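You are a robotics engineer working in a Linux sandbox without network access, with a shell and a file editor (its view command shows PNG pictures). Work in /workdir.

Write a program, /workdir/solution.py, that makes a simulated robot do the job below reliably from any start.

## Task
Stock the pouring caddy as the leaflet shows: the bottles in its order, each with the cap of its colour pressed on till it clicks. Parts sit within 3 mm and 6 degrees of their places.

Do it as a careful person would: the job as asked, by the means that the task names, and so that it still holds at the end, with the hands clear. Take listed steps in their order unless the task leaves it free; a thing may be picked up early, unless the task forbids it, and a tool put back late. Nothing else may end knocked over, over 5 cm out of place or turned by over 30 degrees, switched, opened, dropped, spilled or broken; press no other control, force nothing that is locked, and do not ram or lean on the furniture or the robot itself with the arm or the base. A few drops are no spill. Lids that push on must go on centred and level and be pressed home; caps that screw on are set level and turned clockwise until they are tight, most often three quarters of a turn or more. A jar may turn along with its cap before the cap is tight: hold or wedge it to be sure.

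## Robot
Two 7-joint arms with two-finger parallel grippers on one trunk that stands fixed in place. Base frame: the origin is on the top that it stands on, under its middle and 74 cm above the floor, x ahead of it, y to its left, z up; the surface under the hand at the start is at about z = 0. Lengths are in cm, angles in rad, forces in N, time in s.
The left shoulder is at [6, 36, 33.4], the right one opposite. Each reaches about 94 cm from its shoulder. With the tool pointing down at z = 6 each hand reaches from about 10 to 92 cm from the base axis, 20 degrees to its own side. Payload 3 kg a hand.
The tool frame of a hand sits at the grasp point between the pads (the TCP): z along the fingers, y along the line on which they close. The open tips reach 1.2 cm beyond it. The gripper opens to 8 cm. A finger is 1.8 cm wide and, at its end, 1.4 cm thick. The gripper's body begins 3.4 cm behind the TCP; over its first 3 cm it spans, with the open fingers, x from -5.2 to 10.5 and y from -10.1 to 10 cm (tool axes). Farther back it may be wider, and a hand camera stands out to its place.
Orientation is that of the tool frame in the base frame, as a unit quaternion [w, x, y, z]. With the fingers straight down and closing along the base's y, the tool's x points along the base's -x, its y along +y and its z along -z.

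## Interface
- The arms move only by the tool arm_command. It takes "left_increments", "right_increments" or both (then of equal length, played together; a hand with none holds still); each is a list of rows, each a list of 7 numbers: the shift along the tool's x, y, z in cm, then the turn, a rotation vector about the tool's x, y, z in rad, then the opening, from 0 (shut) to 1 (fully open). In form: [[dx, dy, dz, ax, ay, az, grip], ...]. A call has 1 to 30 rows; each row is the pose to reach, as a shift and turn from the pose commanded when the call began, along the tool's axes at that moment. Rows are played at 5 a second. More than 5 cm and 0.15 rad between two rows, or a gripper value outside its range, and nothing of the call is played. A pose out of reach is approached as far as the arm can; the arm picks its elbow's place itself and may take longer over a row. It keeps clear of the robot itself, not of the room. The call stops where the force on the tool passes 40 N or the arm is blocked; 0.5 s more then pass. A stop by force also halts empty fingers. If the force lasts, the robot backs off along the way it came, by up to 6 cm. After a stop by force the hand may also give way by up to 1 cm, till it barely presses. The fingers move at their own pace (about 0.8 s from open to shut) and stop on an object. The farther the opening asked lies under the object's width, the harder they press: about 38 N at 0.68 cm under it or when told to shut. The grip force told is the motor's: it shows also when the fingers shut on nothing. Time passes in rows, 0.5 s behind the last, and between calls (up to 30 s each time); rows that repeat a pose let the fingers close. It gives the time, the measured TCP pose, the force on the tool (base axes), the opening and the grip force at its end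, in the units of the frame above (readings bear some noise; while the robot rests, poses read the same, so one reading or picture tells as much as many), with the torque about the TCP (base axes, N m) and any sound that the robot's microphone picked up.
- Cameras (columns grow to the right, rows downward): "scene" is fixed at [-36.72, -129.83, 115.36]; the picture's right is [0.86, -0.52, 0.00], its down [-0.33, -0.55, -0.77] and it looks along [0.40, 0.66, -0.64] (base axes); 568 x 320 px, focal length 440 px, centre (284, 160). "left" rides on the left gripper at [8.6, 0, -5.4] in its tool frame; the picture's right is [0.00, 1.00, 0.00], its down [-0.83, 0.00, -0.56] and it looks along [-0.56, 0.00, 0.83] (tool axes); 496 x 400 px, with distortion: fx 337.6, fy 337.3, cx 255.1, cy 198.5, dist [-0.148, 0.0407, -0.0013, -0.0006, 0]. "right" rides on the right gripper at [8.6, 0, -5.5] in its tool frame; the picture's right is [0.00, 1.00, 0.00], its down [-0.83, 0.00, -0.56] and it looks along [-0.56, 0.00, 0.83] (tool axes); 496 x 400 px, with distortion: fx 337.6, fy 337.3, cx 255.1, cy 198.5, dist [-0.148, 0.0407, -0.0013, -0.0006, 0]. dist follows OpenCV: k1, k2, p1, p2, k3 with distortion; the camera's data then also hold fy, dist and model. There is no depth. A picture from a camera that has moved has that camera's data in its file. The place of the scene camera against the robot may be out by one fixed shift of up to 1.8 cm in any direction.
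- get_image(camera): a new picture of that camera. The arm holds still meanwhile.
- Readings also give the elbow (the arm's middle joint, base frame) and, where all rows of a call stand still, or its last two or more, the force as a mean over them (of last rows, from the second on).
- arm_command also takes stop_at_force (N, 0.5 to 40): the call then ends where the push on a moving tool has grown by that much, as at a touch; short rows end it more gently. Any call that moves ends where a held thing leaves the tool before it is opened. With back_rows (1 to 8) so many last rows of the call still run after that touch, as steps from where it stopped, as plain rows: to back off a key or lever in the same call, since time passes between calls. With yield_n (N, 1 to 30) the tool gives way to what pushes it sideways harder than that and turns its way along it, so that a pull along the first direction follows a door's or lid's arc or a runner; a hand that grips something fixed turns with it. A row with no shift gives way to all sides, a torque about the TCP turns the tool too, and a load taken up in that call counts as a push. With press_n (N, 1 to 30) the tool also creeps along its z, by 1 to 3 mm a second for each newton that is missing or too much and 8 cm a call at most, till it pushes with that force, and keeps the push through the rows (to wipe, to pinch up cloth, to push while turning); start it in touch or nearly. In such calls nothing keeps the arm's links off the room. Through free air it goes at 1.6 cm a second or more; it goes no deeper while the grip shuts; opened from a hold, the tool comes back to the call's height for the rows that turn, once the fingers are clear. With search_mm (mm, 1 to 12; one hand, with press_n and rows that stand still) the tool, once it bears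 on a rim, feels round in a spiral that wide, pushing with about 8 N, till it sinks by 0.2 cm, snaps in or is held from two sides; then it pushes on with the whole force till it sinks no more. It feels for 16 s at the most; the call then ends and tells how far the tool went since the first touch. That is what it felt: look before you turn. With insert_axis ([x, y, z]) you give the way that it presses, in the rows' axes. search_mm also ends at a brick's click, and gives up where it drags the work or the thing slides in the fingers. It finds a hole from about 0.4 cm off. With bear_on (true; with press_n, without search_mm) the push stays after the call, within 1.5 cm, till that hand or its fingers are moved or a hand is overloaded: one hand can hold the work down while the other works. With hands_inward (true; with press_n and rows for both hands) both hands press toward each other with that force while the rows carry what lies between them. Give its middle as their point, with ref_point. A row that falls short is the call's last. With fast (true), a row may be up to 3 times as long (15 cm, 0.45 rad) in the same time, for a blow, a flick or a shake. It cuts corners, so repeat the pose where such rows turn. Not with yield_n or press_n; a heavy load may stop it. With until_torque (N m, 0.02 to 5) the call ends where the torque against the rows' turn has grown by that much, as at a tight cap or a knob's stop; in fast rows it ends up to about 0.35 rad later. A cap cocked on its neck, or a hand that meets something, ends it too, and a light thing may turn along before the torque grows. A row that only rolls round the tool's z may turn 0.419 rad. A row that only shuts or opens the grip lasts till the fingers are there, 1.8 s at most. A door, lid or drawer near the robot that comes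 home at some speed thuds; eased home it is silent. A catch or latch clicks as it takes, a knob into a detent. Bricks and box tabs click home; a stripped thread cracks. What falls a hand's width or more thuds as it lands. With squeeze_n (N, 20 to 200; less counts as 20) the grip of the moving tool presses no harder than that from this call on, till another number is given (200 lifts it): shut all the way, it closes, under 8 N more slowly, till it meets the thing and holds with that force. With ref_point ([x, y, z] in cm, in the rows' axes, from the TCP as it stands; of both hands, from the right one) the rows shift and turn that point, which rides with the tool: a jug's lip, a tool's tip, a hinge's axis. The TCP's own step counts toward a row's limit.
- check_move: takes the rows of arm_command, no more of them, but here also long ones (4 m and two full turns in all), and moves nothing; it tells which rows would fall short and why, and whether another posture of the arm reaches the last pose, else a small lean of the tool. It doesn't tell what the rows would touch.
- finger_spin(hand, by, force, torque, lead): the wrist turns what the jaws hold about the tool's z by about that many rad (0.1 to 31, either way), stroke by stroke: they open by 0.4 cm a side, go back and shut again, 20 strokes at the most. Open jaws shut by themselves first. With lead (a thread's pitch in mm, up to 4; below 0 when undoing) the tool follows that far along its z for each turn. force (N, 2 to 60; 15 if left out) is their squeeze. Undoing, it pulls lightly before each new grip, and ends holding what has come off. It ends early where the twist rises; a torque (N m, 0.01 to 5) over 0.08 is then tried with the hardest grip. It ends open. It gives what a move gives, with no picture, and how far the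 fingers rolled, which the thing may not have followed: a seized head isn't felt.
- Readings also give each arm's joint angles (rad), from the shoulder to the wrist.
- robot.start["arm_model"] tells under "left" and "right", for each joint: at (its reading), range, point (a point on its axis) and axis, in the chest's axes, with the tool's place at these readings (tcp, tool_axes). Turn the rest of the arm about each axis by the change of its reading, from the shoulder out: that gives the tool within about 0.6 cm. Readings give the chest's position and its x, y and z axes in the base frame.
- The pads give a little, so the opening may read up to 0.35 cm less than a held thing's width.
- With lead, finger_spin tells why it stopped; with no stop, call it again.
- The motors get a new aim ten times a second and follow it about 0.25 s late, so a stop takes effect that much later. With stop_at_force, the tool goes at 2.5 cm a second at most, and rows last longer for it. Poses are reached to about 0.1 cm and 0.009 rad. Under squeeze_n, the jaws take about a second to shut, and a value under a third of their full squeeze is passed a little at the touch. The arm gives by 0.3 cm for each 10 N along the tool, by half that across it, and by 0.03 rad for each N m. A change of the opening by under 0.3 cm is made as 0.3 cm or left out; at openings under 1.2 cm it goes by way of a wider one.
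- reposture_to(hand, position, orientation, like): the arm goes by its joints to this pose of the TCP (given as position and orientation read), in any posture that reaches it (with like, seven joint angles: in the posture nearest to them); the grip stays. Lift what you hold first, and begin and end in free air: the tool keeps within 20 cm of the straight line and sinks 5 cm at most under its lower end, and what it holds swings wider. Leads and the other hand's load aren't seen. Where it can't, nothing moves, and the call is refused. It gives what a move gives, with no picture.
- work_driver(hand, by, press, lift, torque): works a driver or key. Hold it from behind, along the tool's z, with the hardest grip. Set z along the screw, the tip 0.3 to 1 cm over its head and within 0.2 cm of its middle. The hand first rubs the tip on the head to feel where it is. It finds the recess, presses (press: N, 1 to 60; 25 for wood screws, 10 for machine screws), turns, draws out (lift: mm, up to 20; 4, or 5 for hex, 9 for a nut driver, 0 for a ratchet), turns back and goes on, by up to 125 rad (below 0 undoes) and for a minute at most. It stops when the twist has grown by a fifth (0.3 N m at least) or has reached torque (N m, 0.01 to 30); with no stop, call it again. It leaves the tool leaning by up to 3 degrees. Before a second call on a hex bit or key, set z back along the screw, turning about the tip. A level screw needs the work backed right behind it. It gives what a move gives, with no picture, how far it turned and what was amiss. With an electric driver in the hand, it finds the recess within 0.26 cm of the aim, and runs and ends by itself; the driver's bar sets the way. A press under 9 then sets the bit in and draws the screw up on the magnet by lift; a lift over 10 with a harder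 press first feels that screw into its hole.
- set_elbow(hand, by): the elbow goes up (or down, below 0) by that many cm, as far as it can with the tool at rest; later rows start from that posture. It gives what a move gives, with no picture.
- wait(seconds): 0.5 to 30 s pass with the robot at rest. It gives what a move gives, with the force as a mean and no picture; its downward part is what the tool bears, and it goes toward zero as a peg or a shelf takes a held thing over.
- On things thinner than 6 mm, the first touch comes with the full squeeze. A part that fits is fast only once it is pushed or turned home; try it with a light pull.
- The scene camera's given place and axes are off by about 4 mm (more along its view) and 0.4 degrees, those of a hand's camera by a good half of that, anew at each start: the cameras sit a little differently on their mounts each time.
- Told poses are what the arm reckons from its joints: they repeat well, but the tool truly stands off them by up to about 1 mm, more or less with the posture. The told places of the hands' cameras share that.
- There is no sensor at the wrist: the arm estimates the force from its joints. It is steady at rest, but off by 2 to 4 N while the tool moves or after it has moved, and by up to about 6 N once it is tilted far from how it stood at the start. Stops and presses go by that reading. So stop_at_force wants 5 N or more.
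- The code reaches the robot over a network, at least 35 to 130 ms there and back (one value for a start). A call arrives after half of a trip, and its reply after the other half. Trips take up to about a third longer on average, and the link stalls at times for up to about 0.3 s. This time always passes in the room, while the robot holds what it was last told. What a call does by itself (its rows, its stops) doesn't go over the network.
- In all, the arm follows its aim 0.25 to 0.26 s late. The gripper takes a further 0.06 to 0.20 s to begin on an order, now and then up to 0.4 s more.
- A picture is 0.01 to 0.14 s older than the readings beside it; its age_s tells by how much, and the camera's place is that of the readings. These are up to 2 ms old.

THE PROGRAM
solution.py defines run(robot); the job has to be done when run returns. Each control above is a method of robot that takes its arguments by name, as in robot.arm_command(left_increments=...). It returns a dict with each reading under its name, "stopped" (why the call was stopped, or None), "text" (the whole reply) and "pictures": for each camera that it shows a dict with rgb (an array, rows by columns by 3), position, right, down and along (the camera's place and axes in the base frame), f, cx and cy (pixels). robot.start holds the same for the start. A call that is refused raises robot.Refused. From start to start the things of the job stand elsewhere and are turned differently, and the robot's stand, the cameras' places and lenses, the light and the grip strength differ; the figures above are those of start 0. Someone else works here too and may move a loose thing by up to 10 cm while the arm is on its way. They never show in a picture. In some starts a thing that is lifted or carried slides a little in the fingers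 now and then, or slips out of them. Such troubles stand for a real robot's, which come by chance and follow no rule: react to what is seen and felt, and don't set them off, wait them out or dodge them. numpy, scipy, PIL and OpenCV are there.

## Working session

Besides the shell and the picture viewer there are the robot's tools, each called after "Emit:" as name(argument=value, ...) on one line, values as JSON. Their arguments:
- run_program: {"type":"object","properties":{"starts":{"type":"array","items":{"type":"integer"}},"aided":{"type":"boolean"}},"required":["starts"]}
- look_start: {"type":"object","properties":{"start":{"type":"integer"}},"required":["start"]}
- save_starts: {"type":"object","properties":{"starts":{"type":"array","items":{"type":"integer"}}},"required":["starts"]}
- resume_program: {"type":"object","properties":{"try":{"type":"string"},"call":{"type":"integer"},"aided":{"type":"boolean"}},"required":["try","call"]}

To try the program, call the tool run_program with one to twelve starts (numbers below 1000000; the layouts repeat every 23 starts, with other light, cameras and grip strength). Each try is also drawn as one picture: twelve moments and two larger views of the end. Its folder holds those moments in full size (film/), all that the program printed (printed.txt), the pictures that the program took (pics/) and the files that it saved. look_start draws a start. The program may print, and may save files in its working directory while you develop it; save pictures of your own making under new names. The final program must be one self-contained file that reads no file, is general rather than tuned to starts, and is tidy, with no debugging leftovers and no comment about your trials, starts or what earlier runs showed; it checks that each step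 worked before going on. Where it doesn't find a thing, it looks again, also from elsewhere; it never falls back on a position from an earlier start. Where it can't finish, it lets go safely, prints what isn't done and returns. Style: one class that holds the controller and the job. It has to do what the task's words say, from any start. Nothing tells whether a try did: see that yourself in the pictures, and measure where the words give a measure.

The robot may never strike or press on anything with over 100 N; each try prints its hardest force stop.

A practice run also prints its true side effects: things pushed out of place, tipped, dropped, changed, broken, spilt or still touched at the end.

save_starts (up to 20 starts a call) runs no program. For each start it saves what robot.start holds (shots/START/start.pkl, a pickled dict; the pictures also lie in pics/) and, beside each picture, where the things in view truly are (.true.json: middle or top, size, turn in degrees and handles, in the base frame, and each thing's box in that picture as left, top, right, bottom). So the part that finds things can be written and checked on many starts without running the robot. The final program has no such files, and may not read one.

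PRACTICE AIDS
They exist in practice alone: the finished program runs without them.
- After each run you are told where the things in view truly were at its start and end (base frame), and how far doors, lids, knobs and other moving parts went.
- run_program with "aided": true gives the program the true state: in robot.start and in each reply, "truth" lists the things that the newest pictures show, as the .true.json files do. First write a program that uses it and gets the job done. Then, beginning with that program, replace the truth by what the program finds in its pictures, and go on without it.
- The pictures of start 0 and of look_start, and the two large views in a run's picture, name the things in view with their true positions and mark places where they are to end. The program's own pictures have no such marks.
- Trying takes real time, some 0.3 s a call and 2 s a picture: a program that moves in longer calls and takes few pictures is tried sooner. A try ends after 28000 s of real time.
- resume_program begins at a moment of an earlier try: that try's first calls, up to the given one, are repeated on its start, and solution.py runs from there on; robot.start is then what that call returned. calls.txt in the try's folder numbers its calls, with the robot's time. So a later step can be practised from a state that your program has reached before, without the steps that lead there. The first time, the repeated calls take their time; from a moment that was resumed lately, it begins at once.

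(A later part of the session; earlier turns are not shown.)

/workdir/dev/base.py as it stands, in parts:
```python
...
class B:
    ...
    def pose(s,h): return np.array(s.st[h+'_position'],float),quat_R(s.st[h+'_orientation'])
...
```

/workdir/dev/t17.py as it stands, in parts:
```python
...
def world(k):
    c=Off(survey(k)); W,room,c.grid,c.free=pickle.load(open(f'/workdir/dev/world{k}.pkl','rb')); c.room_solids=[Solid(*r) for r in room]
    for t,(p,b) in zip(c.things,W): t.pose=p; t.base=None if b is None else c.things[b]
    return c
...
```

```bash
cd /workdir && cat src/50_motion.py src/60_seeing.py
```

```text
# ------------------------------------------------------------------------ controller and job

CRUISE = 13.5  # Height above which hands and loads cross the table.
ATTEMPTS = 8
# Until the room has been seen, the arms keep out of the far part of the table and from beside it.
UNSEEN_ROOM = [box((64, -200, 0), (200, 200, 200)), box((CLEAR_AHEAD, -200, 0), (200, 200, 30)),
               box((CLEAR_AHEAD, 44, 0), (200, 200, 200)), box((CLEAR_AHEAD, -200, 0), (200, -44, 200))]
# A way to bring a hand straight down on a thing in that pose: from which posture, with the other arm in which.
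Reach = namedtuple("Reach", "cost hand grip pose posture park")
Load = namedtuple("Load", "thing hand grip")


class Setback(Exception):
    """A step did not work."""


class CaddyStocker:
    """Drives the robot and does the job."""

    def __init__(self, robot):
        self.robot = robot
        self.reading = dict(robot.start)
        self.rng = np.random.default_rng(0)
        self.opening = dict.fromkeys(HANDS, FULL_GAP)
        self.mount = {hand: CAMERA.copy() for hand in HANDS}
        self.wood = dict.fromkeys(HANDS, WOOD)
        self.pad_views = {hand: [] for hand in HANDS}
        self.shunned = {hand: [] for hand in HANDS}
        self.caddy, self.rack, self.leaflet = Thing(CADDY, "brown"), Thing(RACK, "wood"), Thing(LEAFLET, "white")
        self.stock = stock_list(self.caddy)
        self.things = [self.caddy, self.rack, self.leaflet, *self.stock]
        self.hover = dict.fromkeys(HANDS, 0.0)
        self.last_seen = {}
        self.done = set()
        self.room_solids = UNSEEN_ROOM
        self.grid = self.free = None
        self.load = None

    # ---- talking to the robot

    def call(self, control, **arguments):
        """Runs a control and returns why it was stopped, if it was."""
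        try:
            reply = getattr(self.robot, control)(**arguments)
        except self.robot.Refused as refusal:
            raise Setback(f"{control} was refused: {refusal}") from refusal
        self.reading.update(reply)
        return reply["stopped"]

    def read(self, hand, name):
        return np.array(self.reading[f"{hand}_{name}"], float)

    def tool(self, hand):
        pose = shift(*self.read(hand, "position"))
        pose[:3, :3] = Rotation.from_quat(np.roll(self.read(hand, "orientation"), -1)).as_matrix()
        return pose

    def posture(self, hand):
        return self.read(hand, "joint angles")

    def play(self, hand, steps, **options):
        rows = [[*map(float, step), self.opening[hand] / FULL_GAP] for step in steps]
        return self.call("arm_command", **{f"{hand}_increments": rows}, **options)

    def glide(self, hand, goal, stride=3.0, **options):
        """Moves the tool along a straight line, by at most stride for each row."""
        way = six_of(inverse(self.tool(hand)) @ goal)
        count = min(int(max(norm(way[:3]) / stride, norm(way[3:]) / 0.1)) + 1, 30)
        return self.play(hand, np.linspace(0, way, count + 1)[1:], **options)

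    def set_fingers(self, hand, opening, **options):
        self.opening[hand] = float(np.clip(opening, 0, FULL_GAP))
        self.play(hand, [np.zeros(6)], **options)

    # ---- planning motions

    def solids(self, *without):
        return [solid for thing in self.things if thing.pose is not None and thing not in without for solid in thing.solids]

    def scene(self, hand, other, level, *without):
        """All that an arm must keep clear of, with the other arm in that posture and the table's top at that level."""
        return Solids(TRUNK + arm_solids(OTHER[hand], other) + self.room_solids + self.solids(*without) + [floor_at(level)])

    def spheres(self, hand):
        """The hand, with its load."""
        spheres = hand_spheres(self.opening[hand])
        return with_load(spheres, self.load.thing, self.load.grip) if self.load and self.load.hand == hand else spheres

    def is_at(self, hand, posture):
        return np.abs(self.posture(hand) - posture).max() < 0.2

    def parks(self, hand):
        """Where the arm can wait, the nearest first."""
        return sorted(PARKS, key=lambda park: norm(park - self.posture(hand)))

    def effort(self, hand, postures):
        """The cost of going to each posture; high for those that the robot would not take before."""
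        costs = posture_cost(postures, self.posture(hand)) + 0.5 * (not self.is_at(OTHER[hand], self.parks(OTHER[hand])[0]))
        return costs + sum(4 * (np.abs(postures - shunned).max(1) < 0.4) for shunned in self.shunned[hand])

    def room(self, hand, postures, scene, spheres):
        """For each posture the gap to the scene and to the arm itself, beyond what is the least allowed."""
        frames = link_frames(hand, postures)
        wrist, wrist_radii = link_spheres(frames, (5, 6))
        upper, upper_radii = link_spheres(frames, (1, 2))
        gripper = carry(frames[:, 8], spheres[:, :3])
        far, far_radii = np.hstack([wrist[:, 3:], gripper[:, ::3]]), np.r_[wrist_radii[3:], spheres[::3, 3]]
        own = norm(far[:, :, None] - upper[:, None]) - far_radii[:, None] - upper_radii
        fore = norm(gripper[:, 7:, None] - wrist[:, None, :5]) - spheres[7:, 3, None] - wrist_radii[:5]
        return np.min([scene.room(*link_spheres(frames, range(2, 7))) - 0.8, scene.room(gripper, spheres[:, 3]),
                       own.min((1, 2)), fore.min((1, 2), initial=Solids.FAR)], axis=0)

    def route(self, hand, goal):
        """Postures from the present one to the goal between which the arm can swing freely, high over the table."""
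        start, spheres = self.posture(hand), self.spheres(hand)
        scenes = self.scene(hand, self.posture(OTHER[hand]), 0), Solids([floor_at(CRUISE - 1.5)])
        vias = (start + self.rng.uniform(size=(600, 1)) * (goal - start)
                + self.rng.normal(size=(600, 7)) * np.linspace(0.15, 0.9, 600)[:, None] * (1, 1, 0.6, 1, 0.6, 0.7, 1))
        end_room = [self.room(hand, np.array([start, goal]), scene, spheres) for scene in scenes]

        def passable(a, b):
            path = np.linspace(a, b, int(np.abs(b - a).max() / 0.035) + 2)
            away = np.abs(path[:, None] - (start, goal)).max(2)
            wanted = [np.minimum(1.5, (room - slack + 4 * away).min(1)) for room, slack in zip(end_room, (0.1, 1.0))]
            return all((self.room(hand, path[first::5], scene, spheres) >= least[first::5]).all()
                       for first in (2, 4, 0, 1, 3) if first < len(path) for scene, least in zip(scenes, wanted))

        if passable(start, goal):
            return [start, goal]
        vias = vias[limit_room(vias).min(1) > 0.1]
        nodes = np.vstack([goal, vias[np.min([self.room(hand, vias, scene, spheres) for scene in scenes], axis=0) > 2.5][:150]])
        to_goal = norm(nodes - goal) + 0.5 * (np.arange(len(nodes)) > 0)
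        queue, reached = [(0.0, 0.0, -1, ())], set()
        for _ in range(2500):
            if not queue:
                break
            _, length, node, trail = heapq.heappop(queue)
            points = [start] + [nodes[index] for index in trail]
            if node in reached or trail and not passable(*points[-2:]):
                continue
            if node == 0:
                return points
            reached.add(node)
            lengths = length + norm(nodes - points[-1]) + 0.5
            for index, total in enumerate(lengths):
                heapq.heappush(queue, (total + 3 * to_goal[index], total, index, trail + (index,)))
        raise Setback(f"no free way for the {hand} arm")

    def swing(self, hand, goal):
        points = self.route(hand, goal)
            for posture in np.linspace(a, b, int(np.abs(b - a)[:6].max() / 0.9) + 2)[1:]:
                pose = tool_at(hand, posture)
                stopped = self.call("reposture_to", hand=hand, position=pose[:3, 3].tolist(), like=posture.tolist(),
                                    orientation=np.roll(Rotation.from_matrix(pose[:3, :3]).as_quat(), 1).tolist())
                if stopped:
                    raise Setback(stopped)

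    def park(self, hand, posture):
        for _ in range(3):
            with suppress(Setback):
                if not self.is_at(hand, posture):
                    self.swing(hand, posture)
        if not self.is_at(hand, posture):
            raise Setback(f"the {hand} arm cannot get out of the way")

    def travel(self, hand, goal, park):
        """Parks the other arm and brings this one to a posture."""
        self.park(OTHER[hand], park)
        self.hover[hand] = 0.0
        try:
            self.swing(hand, goal)
        except Setback:
            self.shunned[hand].append(goal)
            raise
        self.hover[hand] = self.tool(hand)[2, 3]

    def rise(self, hand):
        """Takes a hand straight up to the height from which it came down."""
        lift = self.hover[hand] - self.tool(hand)[2, 3]
        return self.glide(hand, shift(z=lift) @ self.tool(hand), 1.5) if lift > 0.5 else None

    # ---- seeing

    def calibrate(self, hand, data):
        """Measures how the camera sits on its hand, from where it shows the open pads."""
        self.pad_views[hand].append(Picture(data, hand, np.eye(4), CAMERA, []))
        found = fit(Thing(PADS, "black", np.eye(4)), self.pad_views[hand], [], (0.14, 0.14, 0.3, 0.0015, 0.0015, 0.0015), CAMERA)
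        if found.score > 0.5:
            self.mount[hand][:] = inverse(found.pose) @ CAMERA

    def picture(self, hand):
        self.call("wait", seconds=0.5)
        data = self.robot.get_image(camera=hand)["pictures"][hand]
        tool, gap = self.tool(hand), self.read(hand, "finger_gap")
        if gap > FULL_GAP - 0.05 and len(self.pad_views[hand]) < 5:
            self.calibrate(hand, data)
        arms = arm_solids(OTHER[hand], self.posture(OTHER[hand])) + arm_solids(hand, self.posture(hand), False)[:12]
        picture = Picture(data, hand, tool, self.mount[hand], finger_solids(tool, gap) + TRUNK + arms, self.wood[hand])
        picture.balance(self.solids())
        self.wood[hand] = picture.wood
        return picture

    def look(self, points, distance, slants, headings=around(12), without=(), earlier=()):
        """A picture from the place that shows most of the points, away from where the earlier ones were taken."""
        eyes = np.array([shift(*points.mean(0)) @ turn("z", angle) @ turn("y", -slant) @ shift(z=distance)
                         for slant in slants for angle in headings]) @ DOWN @ turn("z", np.pi / 2)
        tools, solids = eyes @ inverse(CAMERA), self.solids(*without)
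        shown = np.array([replace(self.pad_views["left"][0], tool=tool, robot=TRUNK + finger_solids(tool, FULL_GAP))
                         .shows(points, solids).mean() for tool in tools])
        view_costs = 8 * (1 - shown) + sum(4 * np.exp(-3 * norm(eyes[:, :3, 3] - old.eye) / distance) for old in earlier)
        for _ in range(4):
            options = []
            for hand in [self.load.hand] if self.load else HANDS:
                postures, index = solve_postures(hand, tools, 33)
                costs = self.effort(hand, postures) + view_costs[index]
                scene = self.scene(hand, self.parks(OTHER[hand])[0], CRUISE - 1.5)
                for batch in np.array_split(np.argsort(costs), len(costs) // 150 + 1) if len(costs) else ():
                    free = batch[self.room(hand, postures[batch], scene, self.spheres(hand)) > 1.5]
                    if len(free):
                        options.append((costs[free[0]], hand, postures[free[0]]))
                        break
            if options:
                _, hand, posture = min(options)
                with suppress(Setback):
                    self.travel(hand, posture, self.parks(OTHER[hand])[0])
                    return self.picture(hand)
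        raise Setback("no place to look from")

    def overview(self, places, distance, earlier=()):
        """Pictures of the table around each of the places that can be looked at."""
        pictures = []
        for place in places:
            points = table_grid(np.subtract(place, 0.4 * distance), np.add(place, 0.45 * distance), 0.1 * distance).reshape(-1, 3)
            with suppress(Setback):
                pictures.append(self.look(points, distance, (0, 0.25, 0.5), earlier=earlier))
        return pictures

    def move(self, thing, pose):
        """Notes a thing's pose, or with None that it is lost; what is in or on it goes along."""
        for rider in self.things:
            if rider.base is thing and rider.pose is not None:
                self.move(rider, None if pose is None else pose @ inverse(thing.pose) @ rider.pose)
        if thing.pose is not None:
            self.last_seen[thing] = thing.middle
        thing.pose = pose

    def spot(self, thing, pictures, grid, fallen=False):
        """Searches the pictures for a thing that lies somewhere on the grid; tells if it is there."""
        solids, sightings = self.solids(thing), []
        for level, rest in itertools.product((0,), thing.shape.rests) if fallen else [(0, thing.shape.rests[0])]:
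            for pose in likely_poses(thing, shift(z=level) @ rest, pictures, grid, solids, 3):
                guess = replace(thing, pose=pose)
                sightings.append(sight(guess, pictures, solids, sliding(guess, 0.5)))
        best = max(sightings, key=lambda sighting: sighting.score, default=None)
        if best and best.score > thing.shape.sure:
            self.move(thing, best.pose)
            thing.base = None
        return thing.pose is not None

    def spot_leaflet(self, pictures, grid):
        """Finds the leaflet's stand by the strip of table that its foot covers."""
        covered = 1 - 2 * colour_map(pictures, "wood", grid, 0, self.solids())
        poses = best_footprints(covered, grid, LEAFLET.points, np.linspace(-0.3, 0.3, 31), 1)
        self.leaflet.pose = poses[0] if poses else None

    def spot_rack(self, pictures, grid):
        """Finds the rack by its dividers, and with it all that stands in it."""
        solids, sightings = self.solids(), []
        divider = Thing(DIVIDER, "teal")
        for pose in likely_poses(divider, shift(z=0.5), pictures, grid, solids, 2):
            pose = fit(replace(divider, pose=pose), pictures, solids, (0.4, 0.4, 0, 0, 0, 0.15)).pose
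            for flip, slot in itertools.product((0, np.pi), RACK_SLOTS[:2]):
                guess = replace(self.rack, pose=pose @ turn("z", flip) @ inverse(slot))
                sightings.append(sight(guess, pictures, solids, (0.3, 0.3, 0, 0, 0, 0.06)))
        best = max(sightings, key=lambda sighting: sighting.score, default=None)
        if best and best.score > RACK.sure:
            self.rack.pose = best.pose
            for thing, slot in zip((thing for thing in self.stock if thing.shape in (DIVIDER, STIRRER)), RACK_SLOTS):
                if thing.base is self.rack or thing not in self.last_seen:
                    thing.pose, thing.base = best.pose @ slot, self.rack

    def survey(self):
        """Finds the caddy, then the leaflet, the stock and the bounds of the room."""
        pictures = []
        for place in itertools.product((27, 40, 15), (12, -15, 42, -42)):
            pictures += self.overview([place], 48)
            if pictures and self.spot(self.caddy, pictures, table_grid((0, -70), (60, 80))):
                break
        else:
            raise Setback("the caddy was not found")
        y = self.caddy.middle[1]
        self.grid = table_grid((-6, y - 70), (80, y + 70))
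        places = [(x, y + side) for side, rows in zip((42, 14, -14, -42), itertools.cycle(((18, 50), (50, 18)))) for x in rows]
        pictures += self.overview(places, 46)
        self.move(self.caddy, fit(self.caddy, pictures, [], sliding(self.caddy, 0.3)).pose)
        near = self.grid[:, 40:-30]
        self.spot_leaflet(pictures, table_grid((36, y - 40), (64, y + 40)))
        self.spot_rack(pictures, near)
        for thing in sorted(self.stock, key=lambda thing: (thing.shape is CAP, -thing.shape.sure)):
            if thing.shape not in (DIVIDER, STIRRER):
                self.spot(thing, pictures, near)
        self.free, room = chart_table(pictures, self.grid, self.solids())
        self.room_solids = room + (UNSEEN_ROOM[1:2] if self.leaflet.pose is None else [])

    def find(self, thing):
        """Looks for a lost thing: around where it was last, then all over the table, from ever new places."""
        y = self.grid[..., 1].mean()
        rounds = [([self.last_seen[thing][:2]], 36)] * 3 * (thing in self.last_seen)
        rounds += [([(x, y + side)], 40) for side in (0, -20, 20, -40, 40) for x in (12, 34, 56)]
        pictures = []
        for places, distance in rounds:
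            pictures += self.overview(places, distance, pictures)
            if not pictures:
                continue
            if thing.base is self.rack or thing is self.rack or thing.shape in (DIVIDER, STIRRER) and thing not in self.last_seen:
                self.spot_rack(pictures, self.grid)
            elif not (thing.host and thing.host.pose is not None and self.is_near_seat(thing, pictures)):
                self.spot(thing, pictures, self.grid[:, 30:-20], fallen=True)
            if thing.pose is not None:
                return
        raise Setback(f"the {thing} was not found")

    def is_near_seat(self, thing, pictures):
        """Tells if the pictures show the thing in its seat or stuck on its way in, and notes its pose if so."""
        solids = self.solids(thing)
        best = max((sight(replace(thing, pose=shift(z=height) @ thing.goal), pictures, solids, (0.12, 0.12, 0.4, 0.03, 0.03, 0.03 * (thing.shape.spins < ROUND)))
                    for height in (0, thing.shape.entry / 2, thing.shape.entry)), key=lambda sighting: sighting.score)
        if best.score > 0.7 * thing.shape.sure:
            self.move(thing, best.pose)
            thing.base = thing.host
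        return best.score > 0.7 * thing.shape.sure

    def review(self, picture):
        """Refits the loose things in a picture, and finds those again that someone has moved."""
        lost = []
        for thing in self.things:
            if thing.pose is None or thing.base or thing is self.leaflet:
                continue
            solids = self.solids(thing) + (self.held().solids if self.load else [])
            if picture.shows(thing.probes, solids).mean() > 0.7 and norm(picture.eye - thing.middle) < 40:
                found = sight(thing, [picture], solids, sliding(thing, 0.3))
                if found.score > 0.5 * thing.shape.sure:
                    self.move(thing, found.pose)
                else:
                    lost.append(thing)
        for thing in lost:
            self.move(thing, None)
        if lost:
            raise Setback(f"the {lost[0]} is no longer where it was")

    def face_cap(self, cap):
        """Finds out which end of a lying cap is the open one."""
        pictures, evidence = [], 0.0
        for _ in range(4):
            headings = heading(cap.pose[:3, 2]) + np.add.outer((0, np.pi), (0, -0.3, 0.3, -0.6, 0.6)).ravel()
            pictures.append(self.look(cap.probes, 27, (0.6, 0.75), headings, [cap], pictures))
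            self.review(pictures[-1])
            for end, sign in ((0, 1), (2.4, -1)):
                depth = bore_depth(pictures[-1], cap, end, self.solids(cap))
                evidence += 0 if depth is None else sign * (depth - 0.15)
            if abs(evidence) > 0.1:
                break
        if evidence < 0:
            cap.pose = cap.pose @ shift(z=2.4) @ turn("x", np.pi)
```

```bash
cd /workdir && cat src/70_handling.py src/80_job.py; cat dev/lib.py dev/hook.py dev/t17.py dev/t18.py dev/t16.py dev/rec.py dev/data.py
```

```text
    # ---- planning picks and places

    def reach(self, hand, grip, thing, poses, costs=(0.0,)):
        """The cheapest way to hold the thing by that grip in one of the poses, if there is one."""
        poses = (np.array(poses)[:, None] @ thing.shape.turns).reshape(-1, 4, 4)
        tools = poses @ grip.pose
        costs = np.repeat(costs, thing.shape.spins) + grip.cost + 3 * np.abs(tools[:, 2, 1])
        spheres = hand_spheres(opening_for(grip))
        centres = carry(tools, spheres[:, :3])
        usable = np.flatnonzero((tools[:, 2, 2] < -0.4) & ((centres[..., 2] - spheres[:, 3]).min(1) > 0.05))
        scene = Solids(TRUNK + self.room_solids + self.solids(thing))
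        for part, least, wanted in ((slice(len(HAND_SPHERES)), 0.3, 0.8), (slice(len(HAND_SPHERES), None), 0.05, 0.3)):
            if len(usable):
                gaps = scene.room(np.hstack([centres[usable, part] + height * UP for height in (0, 1.2, 2.5, 4.5)]), np.tile(spheres[part, 3], 4))
                costs[usable] += 3 * np.exp(-np.maximum(gaps, 0) / wanted)
                usable = usable[gaps > least]
        if not len(usable):
            return None
        postures, index = solve_postures(hand, tools[usable], 41)
        costs = costs[usable[index]] + self.effort(hand, postures)
        best = np.argsort(costs)[:400]
        for park in self.parks(OTHER[hand]) if len(best) else ():
            if found := self.descent(hand, grip, thing, park, postures[best], poses[usable[index[best]]], costs[best]):
                return found
        return None

    def descent(self, hand, grip, thing, park, postures, poses, costs):
        """Of the postures that hold the thing in the poses, the cheapest to which the arm can come straight down."""
        scene, spheres = self.scene(hand, park, 0, thing), hand_spheres(opening_for(grip))
        gaps = self.room(hand, postures, scene, spheres[:7])
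        if gaps.max() <= 0:
            return None
        postures, poses, costs = (values[gaps > 0] for values in (postures, poses, costs + 2 * np.exp(-np.maximum(gaps, 0) / 1.5)))
        loaded = with_load(spheres, thing, grip)
        full = CRUISE - (carry(poses[0] @ grip.pose, loaded[:, :3])[:, 2] - loaded[:, 3]).min()
        heights = np.linspace(0, max(full, 7), 13)
        paths, counts = lifted(hand, postures, heights)
        totals, found = costs + 0.15 * (len(heights) - counts), []
        hopeful = [option for option in np.argsort(totals) if counts[option] > 4]
        for option in hopeful[:8] + hopeful[8::6]:
            if found and totals[option] > min(found)[0]:
                break
            path = paths[option, :counts[option]]
            path = path[:np.argmin(np.r_[self.room(hand, path, scene, spheres) > np.linspace(0, 0.8, 13)[:len(path)], False])]
            if len(path) > 4:
                around_thing = Solids(replace(thing, pose=poses[option]).solids)
                free = np.flatnonzero(np.minimum(self.room(hand, path, scene, loaded), self.room(hand, path, around_thing, spheres)) > 1.5)
                if len(free):
                    found.append((costs[option] + 0.15 * (len(heights) - 1 - free[-1]), option, free[-1]))
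        if not found:
            return None
        cost, option, top = min(found)
        return Reach(cost, hand, grip, poses[option], paths[option, top], park)

    def reach_seat(self, hand, grip, thing):
        """Like reach, for the thing's seat; what slides in far may be let go above it."""
        drops = np.arange(0, max(thing.shape.entry - 1.5, 0.1), 0.5)
        return self.reach(hand, grip, thing, [shift(z=drop) @ thing.goal for drop in drops], drops)

    def free_places(self, thing, near):
        """Places on the table where the thing can be put down, the roomy and near ones first."""
        clearance = CELL * ndimage.distance_transform_edt(np.pad(self.free, 1))[1:-1:10, 1:-1:10].ravel()
        places = self.grid[::10, ::10].reshape(-1, 3)
        clear = Solids(self.solids(thing) + TRUNK).room(places[:, None] + UP, np.array([3.0])) + 3
        clearance = np.minimum(clearance, clear + 4 * (clear > 7.9))
        order = np.argsort(norm(places - near) - 4 * clearance + np.abs(places[:, 0] - 35))
        chosen = []
        for place in places[order][clearance[order] > min(thing.shape.radius, 4) + 2]:
            if all(norm(place - other) > 9 for other in chosen):
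                chosen.append(place)
        return chosen[:10]

    def reach_stopover(self, hand, grip, thing, finishers):
        """A way to put the thing down so that one of the finishers, a hand and a grip, can take it on."""
        options = []
        for place in self.free_places(thing, thing.goal[:3, 3]):
            for rest in thing.shape.rests[:2]:
                for angle in around(1 if thing.shape.spins == ROUND and rest[2, 2] > 0.9 else 8):
                    pose = shift(*place) @ turn("z", angle) @ rest
                    put = self.reach(hand, grip, thing, [pose])
                    takes = put and [take.cost for finisher in finishers if (take := self.reach(*finisher, thing, [pose]))]
                    if takes or put and not finishers:
                        options.append(put._replace(cost=put.cost + min(takes, default=0)))
            if len(options) > 2:
                break
        return min(options, key=lambda option: option.cost, default=None)

    def finishers(self, thing):
        """The hands and grips with which the thing can be seated, and at what cost."""
        return {(hand, number): put.cost for hand in HANDS for number, grip in enumerate(thing.shape.grips)
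                if (put := self.reach_seat(hand, grip, thing))}

    def plan_pick(self, thing):
        """The best way to take the thing: so that it can be seated at once, else by way of a stopover."""
        grips, finishers = thing.shape.grips, self.finishers(thing)
        direct = [pick._replace(cost=pick.cost + cost) for (hand, number), cost in finishers.items()
                  if (pick := self.reach(hand, grips[number], thing, [thing.pose]))]
        if direct:
            return min(direct, key=lambda pick: pick.cost)
        picks = [pick for hand in HANDS for grip in grips if (pick := self.reach(hand, grip, thing, [thing.pose]))]
        for pick in sorted(picks, key=lambda pick: pick.cost)[:3] if finishers else ():
            if self.reach_stopover(pick.hand, pick.grip, thing, [(hand, grips[number]) for hand, number in finishers]):
                return pick
        raise Setback(f"neither hand can take the {thing} to its place")

    # ---- picking and placing

    def held(self):
        """The load, as it is now in the hand."""
        return replace(self.load.thing, pose=self.tool(self.load.hand) @ inverse(self.load.grip.pose))

    def settle(self, hand, goal, point):
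        """Nudges the tool until a point that rides with it is where it would be with the tool at the goal."""
        for _ in range(4):
            tool = self.tool(hand)
            miss = (carry(goal, [point]) - carry(tool, [point]))[0]
            if norm(miss * (1, 1, 0.4)) < 0.045:
                break
            self.glide(hand, shift(*0.8 * miss) @ tool)

    def check_load(self):
        thing, hand, grip = self.load
        if not -0.5 < self.read(hand, "finger_gap") - grip.width < 0.3 or self.read(hand, "finger_gap") < 0.08:
            self.last_seen[thing] = self.held().middle
            self.load = None
            raise Setback(f"the {thing} is not in the fingers")

    def pick(self, thing):
        _, hand, grip, pose, posture, park = self.plan_pick(thing)
        hold = inverse(thing.pose) @ pose @ grip.pose
        self.travel(hand, posture, park)
        self.review(self.picture(hand))
        if norm(thing.middle - carry(pose, [thing.shape.middle])[0]) > 0.7:
            raise Setback(f"the {thing} has shifted")
        self.opening[hand] = opening_for(grip)
        top = carry(thing.pose, thing.shape.points)[:, 2].max() - (thing.pose @ hold)[2, 3]
        self.lower(hand, shift(z=top + 2.5) @ thing.pose @ hold, 2.0)
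        self.review(self.picture(hand))
        goal = thing.pose @ hold
        self.lower(hand, goal, 0.7, stop_at_force=7)
        self.settle(hand, goal, np.zeros(3))
        slack = inverse(goal) @ self.tool(hand)
        self.set_fingers(hand, 0, squeeze_n=200 if thing.shape is CAP else 20)
        self.load = Load(thing, hand, grip._replace(pose=grip.pose @ shift(slack[0, 3], 0, slack[2, 3])))
        self.move(thing, None)
        thing.base = None
        self.check_load()
        self.rise(hand)
        self.check_load()

    def lower(self, hand, goal, stride, **options):
        if stopped := self.glide(hand, goal, stride, **options):
            raise Setback(stopped)

    def aim(self, host):
        """Looks at the load and at what it goes into, and corrects where both are taken to be."""
        thing, hand, grip = self.load
        picture = self.picture(hand)
        self.check_load()
        found = sight(self.held(), [picture], self.solids(), (0.12, 0.04, 0.25, 0.012, 0.03, 0.012 * (thing.shape.spins < ROUND)), picture.tool)
        if found.score > 0.4 * thing.shape.sure:
            self.load = Load(thing, hand, grip._replace(pose=inverse(found.pose) @ picture.tool))
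        self.review(picture)
        if host and host.base:
            spread = np.add(sliding(host, 0.1), (0, 0, 0.05, 0, 0, 0))
            self.move(host, fit(host, [picture], self.solids(host) + self.held().solids, spread).pose)

    def place(self, put, host):
        """Brings the load down as planned, into the host or onto the table, and lets go."""
        thing, hand, _ = self.load
        local = inverse(host.pose) @ put.pose if host else put.pose
        entry = thing.shape.entry - (put.pose - thing.goal)[2, 3] if host else 0
        self.travel(hand, put.posture, put.park)
        for stride in (2.0, 0.5):
            self.aim(host)
            pose = host.pose @ local if host else local
            above = shift(z=entry + (1.0 if stride > 1 else 0.35)) @ pose @ self.load.grip.pose
            self.lower(hand, above, stride)
        self.settle(hand, above, inverse(self.load.grip.pose)[:3, 3])
        self.glide(hand, shift(z=pose[2, 3] - self.held().pose[2, 3] - 0.1) @ self.tool(hand), 0.4, stop_at_force=7)
        self.check_load()
        down = (-self.tool(hand)[2, :3]).tolist()
        if host and self.held().pose[2, 3] - pose[2, 3] > min(0.8, entry / 2):
            self.play(hand, np.zeros((2, 6)), press_n=8, search_mm=4, insert_axis=down)
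            self.check_load()
        if self.held().pose[2, 3] - pose[2, 3] > max(0.4, min(0.8, entry / 2)):
            raise Setback(f"the {thing} does not go in")
        if host and thing.shape is CAP:
            self.glide(hand, shift(z=-1.5) @ self.tool(hand), 0.15, stop_at_force=25)
            self.glide(hand, shift(z=0.3) @ self.tool(hand), 0.3)
        self.set_fingers(hand, opening_for(self.load.grip))
        self.load = None
        thing.pose, thing.base = thing.goal if host else pose, host
        self.rise(hand)

    def deliver(self):
        thing, hand, grip = self.load
        if put := self.reach_seat(hand, grip, thing):
            self.place(put, thing.host)
            return
        finishers = [(other, thing.shape.grips[number]) for other, number in self.finishers(thing)]
        put = self.reach_stopover(hand, grip, thing, finishers)
        if not put:
            raise Setback(f"there is no place for the {thing}")
        self.place(put, None)

    # ---- the job

    def is_seated(self, thing, pictures):
        if not self.is_near_seat(thing, pictures):
            self.move(thing, None)
            return False
        off = inverse(thing.goal) @ thing.pose
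        return norm(off[:3, 3]) < 0.35 and lean(off) < 0.09

    def recover(self):
        """Gets the hands clear of the table after a setback."""
        for hand in HANDS:
            if self.load and self.load.hand == hand:
                with suppress(Setback):
                    self.check_load()
            if not self.load and self.opening[hand] == 0:
                self.set_fingers(hand, max(self.read(hand, "finger_gap") + 0.8, 1.3))
            self.rise(hand)
            if not self.load and self.opening[hand] < FULL_GAP:
                self.set_fingers(hand, FULL_GAP)

    def step(self, thing):
        """Takes the thing one move nearer to its seat."""
        for other in self.things:
            if other.pose is None and (other in self.last_seen or other is thing) and not (self.load and self.load.thing is other):
                self.find(other)
        if not self.load:
            if thing.shape is CAP and abs(thing.pose[2, 2]) < 0.5:
                self.face_cap(thing)
            self.pick(thing)
        hand = self.load.hand
        self.deliver()
        self.set_fingers(hand, FULL_GAP)
        if thing.base is thing.host and self.is_seated(thing, [self.picture(hand)]):
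            self.done.add(thing)

    def put_in(self, thing):
        for _ in range(ATTEMPTS):
            try:
                self.step(thing)
            except Setback as setback:
                print(f"{thing}: {setback}")
                self.recover()
            if thing in self.done:
                return

    def start_up(self):
        """Lifts both hands and draws them back from whatever stands ahead."""
        for hand in HANDS:
            self.calibrate(hand, self.robot.start["pictures"][hand])
            pose = self.tool(hand)
            pose[2, 3] = max(pose[2, 3], 39)
            self.glide(hand, pose)
            pose[0, 3] = min(pose[0, 3], 44)
            self.glide(hand, pose)

    def work(self):
        self.start_up()
        self.survey()
        for thing in self.stock:
            if thing.host is self.caddy or thing.host in self.done:
                self.put_in(thing)
        for thing in self.stock:
            if thing not in self.done:
                print(f"Not done: the {thing} is not in its place.")


def run(robot):
    CaddyStocker(robot).work()
import sys,glob; sys.path.insert(0,'/workdir/dev')
from data import *
exec(compile(''.join(open(_f).read() for _f in sorted(glob.glob('/workdir/src/[0-9]*.py'))),'/workdir/dev/all.py','exec')); open('/workdir/dev/all.py','w').write(''.join(open(_f).read() for _f in sorted(glob.glob('/workdir/src/[0-9]*.py'))))
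np.set_printoptions(precision=2,suppress=True,linewidth=220)
KINDS={'pouring caddy':(CADDY,'brown',0),'split cup':(SPLIT_CUP,'white',90),'cup divider':(DIVIDER,'teal',90),'paint stirrer':(STIRRER,'table',0),'measuring cup':(MEASURING_CUP,'sky',0),'flower strainer':(STRAINER,'pink',0),'small black canvas':(CANVAS,'black',0)}
def true_thing(t):
    n=t['name']
    if n.endswith('paint bottle'): sh,c,a=BOTTLE,n.split()[0],0
    elif n.endswith('spout cap'): sh,c,a=CAP,n.split()[0],0
    elif n in KINDS: sh,c,a=KINDS[n]
    else: return None
    return Thing(sh,c,shift(*t['centre'])@turn('z',np.radians(t['yaw']+a))@turn('y',-np.radians(t['tilt']) if t['tilt']>20 else 0)@shift(*-sh.middle))
def true_things(s): return [t for t in map(true_thing,truth(s)) if t]
def tool_of(rd,h):
    T=shift(*rd[h+'_position']); T[:3,:3]=Rotation.from_quat(np.roll(rd[h+'_orientation'],-1)).as_matrix(); return T
def pictures_of(log,mounts=None):
    out=[]
    for i,c,p,rd,_ in pics(log):
        if c=='scene': continue
        T=tool_of(rd,c); o=OTHER[c]
        P=Picture(p,c,T,(mounts or {}).get(c,CAMERA),finger_solids(T,rd[c+'_finger_gap'])+TRUNK+arm_solids(o,np.array(rd[o+'_joint angles']))+arm_solids(c,np.array(rd[c+'_joint angles']),False)[:12])
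        P.balance([]); P.index=i; P.rd=rd; out.append(P)
    return out
def draw(P,things,solids=(),sc=2,crop=None,col=(0,255,0)):
    im=cv2.resize(P.data['rgb'],None,fx=sc,fy=sc,interpolation=cv2.INTER_CUBIC); al=[]
    for t in things:
        pts,n,_=outline(P,t,solids); uv=(P.project(pts)+.5)*sc-.5 if len(pts) else np.zeros((0,2)); al.append(uv)
        for u in uv: cv2.circle(im,tuple(np.int32(u*16)),12,col,-1,shift=4)
    if crop:
        c=np.vstack(al).mean(0).astype(int); im=cv2.copyMakeBorder(im,crop,crop,crop,crop,0)[c[1]:c[1]+2*crop,c[0]:c[0]+2*crop]
    return np.ascontiguousarray(im[::-1,::-1])
def pad_mount(Ps):
    f=fit(Thing(PADS,'black',np.eye(4)),[replace(P,robot=[],tool=np.eye(4),mount=CAMERA) for P in Ps],[],(.14,.14,.3,.0015,.0015,.0015),CAMERA)
    return inverse(f.pose)@CAMERA,f.score
def calibrated(log):
    Ps=pictures_of(log)
    for h in HANDS:
        own=[P for P in Ps if P.hand==h and P.rd[h+'_finger_gap']>7.95]
        if own:
            M=pad_mount(own[:4])[0]
            for P in Ps:
                if P.hand==h: P.mount=M
    return Ps


# ==== DEV HOOK (not in the final build)
import pickle as _pickle, time as _time


class _Recorder:
    def __init__(self, robot):
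        self._r, self.log = robot, []
        self.Refused, self.start = robot.Refused, robot.start
        self.log.append(("start", {}, dict(robot.start)))
        self.truth = robot.start.get("truth")

    def __getattr__(self, name):
        def f(**kw):
            try:
                r = getattr(self._r, name)(**kw)
            except self._r.Refused as e:
                self.log.append((name, kw, str(e))); print("REFUSED", name, e)
                raise
            self.log.append((name, kw, dict(r)))
            if r.get("truth") is not None: self.truth = r["truth"]
            if r.get("stopped"): print(f"  [{len(self.log) - 1}] t={r.get('clock')} STOP {name}: {r['stopped']}")
            return r
        return f

    def save(self):
        _pickle.dump(self.log, open("rec.pkl", "wb"))
from t16 import *
def world(k):
    c=Off(survey(k)); W,room,c.grid,c.free=pickle.load(open(f'/workdir/dev/world{k}.pkl','rb')); c.room_solids=[Solid(*r) for r in room]
    for t,(p,b) in zip(c.things,W): t.pose=p; t.base=None if b is None else c.things[b]
    return c
def gname(t,g): 
    return f"{np.degrees(lean(g.pose@DOWN)):.0f}{'ab'[[x.pose is g.pose for x in t.shape.grips].index(True)%2]}"
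if __name__=='__main__':
  for k in map(int,sys.argv[1:]):
    c=world(k); out=[]; t00=time.time()
    for t in c.stock:
        o=f'{t.colour[:2]}{t.shape.name[:3]}:'
        for n in range(3):
            try: p=c.plan_pick(t)
            except Setback as e: o+='FAIL(%d fin)'%len(c.finishers(t)); break
            put=c.reach_seat(p.hand,p.grip,t); o+=f'{p.hand[0]}{gname(t,p.grip)}/{p.cost:.0f}'+'*'*int(p.park[0]==0 or bool(put and put.park[0]==0))
            if put: break
            put=c.reach_stopover(p.hand,p.grip,t,[(h,t.shape.grips[i]) for h,i in c.finishers(t)]); t.pose=put.pose; o+='>'
        t.pose=t.goal; t.base=t.host; out.append(o)
    print(k,round(time.time()-t00),' '.join(out),flush=True)
from t17 import *
def why(c,hand,grip,t,poses):
    poses=(np.array(poses)[:,None]@t.shape.turns).reshape(-1,4,4); tools=poses@grip.pose; sp=hand_spheres(opening_for(grip)); cen=carry(tools,sp[:,:3]); low=(cen[...,2]-sp[:,3]).min(1)
    u=np.flatnonzero((tools[:,2,2]<-.4)&(low>.05))
    if not len(u): return 'table'
    sc=Solids(TRUNK+c.room_solids+c.solids(t)); G=[]
    for part in (slice(len(HAND_SPHERES)),slice(len(HAND_SPHERES),None)):
        G.append(sc.room(np.hstack([cen[u,part]+h*UP for h in (0,1.2,2.5,4.5)]),np.tile(sp[part,3],4)))
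    k=np.argmax(np.minimum(G[0]-.3,G[1]-.05)); o=f'body {G[0][k]:.2f} fing {G[1][k]:.2f}'
    u=u[(G[0]>.3)&(G[1]>.05)]
    if not len(u): return o
    Q,I=solve_postures(hand,tools[u],41)
    if not len(Q): return o+' noIK'
    g=c.room(hand,Q,c.scene(hand,PARKS[0],0,t),sp[:7]); r=c.reach(hand,grip,t,poses[::t.shape.spins],[0.]*(len(poses)//t.shape.spins))
    return o+f' arm {g.max():.1f} n={(g>0).sum()} '+(f'OK {r.cost:.1f}' if r else 'NOTRACK')
if __name__=='__main__':
    c=world(int(sys.argv[1])); n=int(sys.argv[2])
    for t in c.stock[:n]: t.pose=t.goal
    t=c.stock[n]; print(t,t.middle,t.goal[:3,3],np.degrees(heading(t.pose[:3,0])))
    for h in HANDS:
        for g in t.shape.grips:
            print(h[0],gname(t,g),'| pick',why(c,h,g,t,[t.pose]),'| put',why(c,h,g,t,[shift(z=d)@t.goal for d in np.arange(0,max(t.shape.entry-1.5,.1),.5)]))
from lib import *
import time
class Off(CaddyStocker):
    def __init__(s,log):
        super().__init__(type('R',(),dict(start=log[0][2]))); s.Ps=calibrated(log); s.n=0
        for h in HANDS: s.reading[h+'_joint angles']=PARKS[0]
    def overview(s,*a):
        s.n+=1; return s.Ps if s.n==1 else []
def offline(k):
    c=Off(survey(k)); c.survey(); return c
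if __name__=='__main__':
  ims=[]
  for k in map(int,sys.argv[1:]):
    t0=time.time(); c=offline(k); T=true_things(k); out=[]
    for t in c.things:
        if t.pose is None: out.append(f'MISSING {t}'); continue
        tt=[u for u in T if u.shape is t.shape and (u.colour==t.colour or t.shape is STIRRER)]
        if tt and (e:=min(norm(u.middle-t.middle) for u in tt))>.3: out.append(f'{t} {e:.2f}')
    print(k,round(time.time()-t0),'leaflet',c.leaflet.pose is not None and (c.leaflet.pose[:2,3].round(1),round(np.degrees(heading(c.leaflet.pose[:3,0])))),'walls',[round(float(x),0) for x in((r.pose[:2,3]-r.half[:2])[j] for r,j in zip(c.room_solids[:2],(0,1)))],'strangers',[(r.pose[:2,3]-(0,c.caddy.middle[1])).round().astype(int).tolist() for r in c.room_solids[3:]],out,flush=True)
    pickle.dump(([(t.pose,c.things.index(t.base) if t.base else None) for t in c.things],c.room_solids and [tuple(r) for r in c.room_solids],c.grid,c.free),open(f'/workdir/dev/world{k}.pkl','wb'))
import pickle,sys,numpy as np,cv2
sys.path.insert(0,'/workdir/dev')
from mont import mont
def load(run): return pickle.load(open(f'/workdir/runs/{run}/rec.pkl','rb'))
def pics(log):
    "(call index, camera, picture dict, readings before, truth)"
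    rd={};out=[]
    for i,(n,kw,r) in enumerate(log):
        if isinstance(r,str): continue
        rd={**rd,**r}
        if n=='get_image': out.append((i,kw['camera'],r['pictures'][kw['camera']],rd,r.get('truth')))
    return out
if __name__=='__main__':
    P=pics(load(sys.argv[1]))
    if sys.argv[2]!='all':
        if ':' in sys.argv[2]:
            a,b=map(int,sys.argv[2].split(':')); P=[p for p in P if a<=p[0]<=b]
        else: P=[p for k in sys.argv[2].split(',') for p in P if p[0]==int(k)]
    ims=[]
    for i,c,p,rd,t in P:
        im=np.ascontiguousarray(p['rgb'][::-1,::-1] if c!='scene' else p['rgb']).copy()
        cv2.putText(im,f'{i} {c}',(200,15),0,.5,(255,0,0),1); ims.append(im)
    mont(ims,int(sys.argv[3]),'/workdir/pics/m.png',float(sys.argv[4]))
import sys,glob,re,json; sys.path.insert(0,'/workdir/dev')
from rec import *
def survey(s): return load(sorted(glob.glob(f'/workdir/runs/00[789]_start{s}'))[-1].split('/')[-1])
def truth(s):
    d={}
    L=[r['truth'] for n,k,r in survey(s) if isinstance(r,dict) and r.get('truth')]
    L+=[json.load(open(f'/workdir/shots/{s}/pics/000_{c}.true.json'))['things'] for c in ['scene','left','right']]
    for T in L:
        for t in (T['things'] if isinstance(T,dict) else T): d.setdefault((t['name'],tuple(np.round(np.array(t['centre'])/1.0)) if t['name'] in('cup divider','paint stirrer') else 0),t)
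    return list(d.values())
```

View /workdir/start0/pics/000_scene.png

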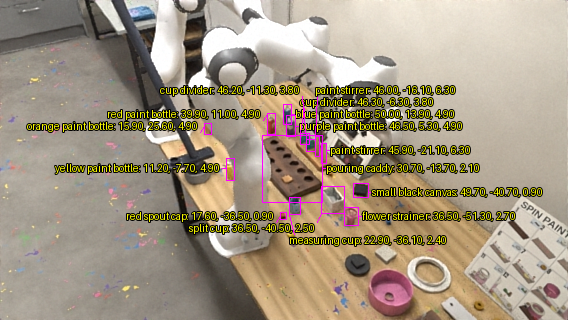

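```bash
cd /workdir/dev && export OMP_NUM_THREADS=1 OPENBLAS_NUM_THREADS=1 && time python3 t18.py 0 7; python3 - <<'E'
from t17 import *
c=world(0)
for t in c.stock[6:12]: print(t,t.pose[:3,2],t.middle)
E
```

```text
red cap [ 17.55 -36.71   0.85] [35.06 -5.66  9.1 ] 74.64835628257408
l 0a | pick table | put body 3.50 fing 0.90 arm 4.2 n=324 OK 1.3
l 0b | pick table | put body 3.50 fing 0.90 arm 4.2 n=324 OK 1.3
l 45a | pick table | put body 1.10 fing 0.55 arm 4.2 n=240 OK 4.7
l 45b | pick body -4.99 fing -0.07 | put body 2.78 fing 0.55 arm 4.2 n=237 OK 4.9
l 90a | pick body -4.67 fing -0.17 | put table
l 90b | pick body -4.67 fing -0.17 | put table
l 135a | pick table | put table
l 135b | pick table | put table
l 180a | pick table | put table
l 180b | pick table | put table
r 0a | pick table | put body 3.50 fing 0.90 arm 4.2 n=461 OK 1.2
r 0b | pick table | put body 3.50 fing 0.90 arm 4.2 n=461 OK 1.2
r 45a | pick table | put body 1.10 fing 0.55 arm 4.2 n=435 OK 4.6
r 45b | pick body -4.99 fing -0.07 | put body 2.78 fing 0.55 arm 4.2 n=216 OK 5.1
r 90a | pick body -4.67 fing -0.17 | put table
r 90b | pick body -4.67 fing -0.17 | put table
r 135a | pick table | put table
r 135b | pick table | put table
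r 180a | pick table | put table
r 180b | pick table | put table
green cap [-0.15 -0.99  0.  ] [ 19.04 -21.68   0.85]
red cap [-0.26 -0.96  0.  ] [ 17.55 -36.71   0.85]
yellow cap [-0.99  0.12  0.  ] [ 15.32 -46.09   0.85]
purple cap [-0.97  0.26  0.  ] [ 13.66 -23.36   0.85]
orange cap [-0.63 -0.78  0.  ] [ 45.74 -27.     0.85]
blue cap [-0.47 -0.88  0.  ] [ 47.92 -58.42   0.85]
real	0m1.091s
user	0m0.991s
sys	0m0.096s
```

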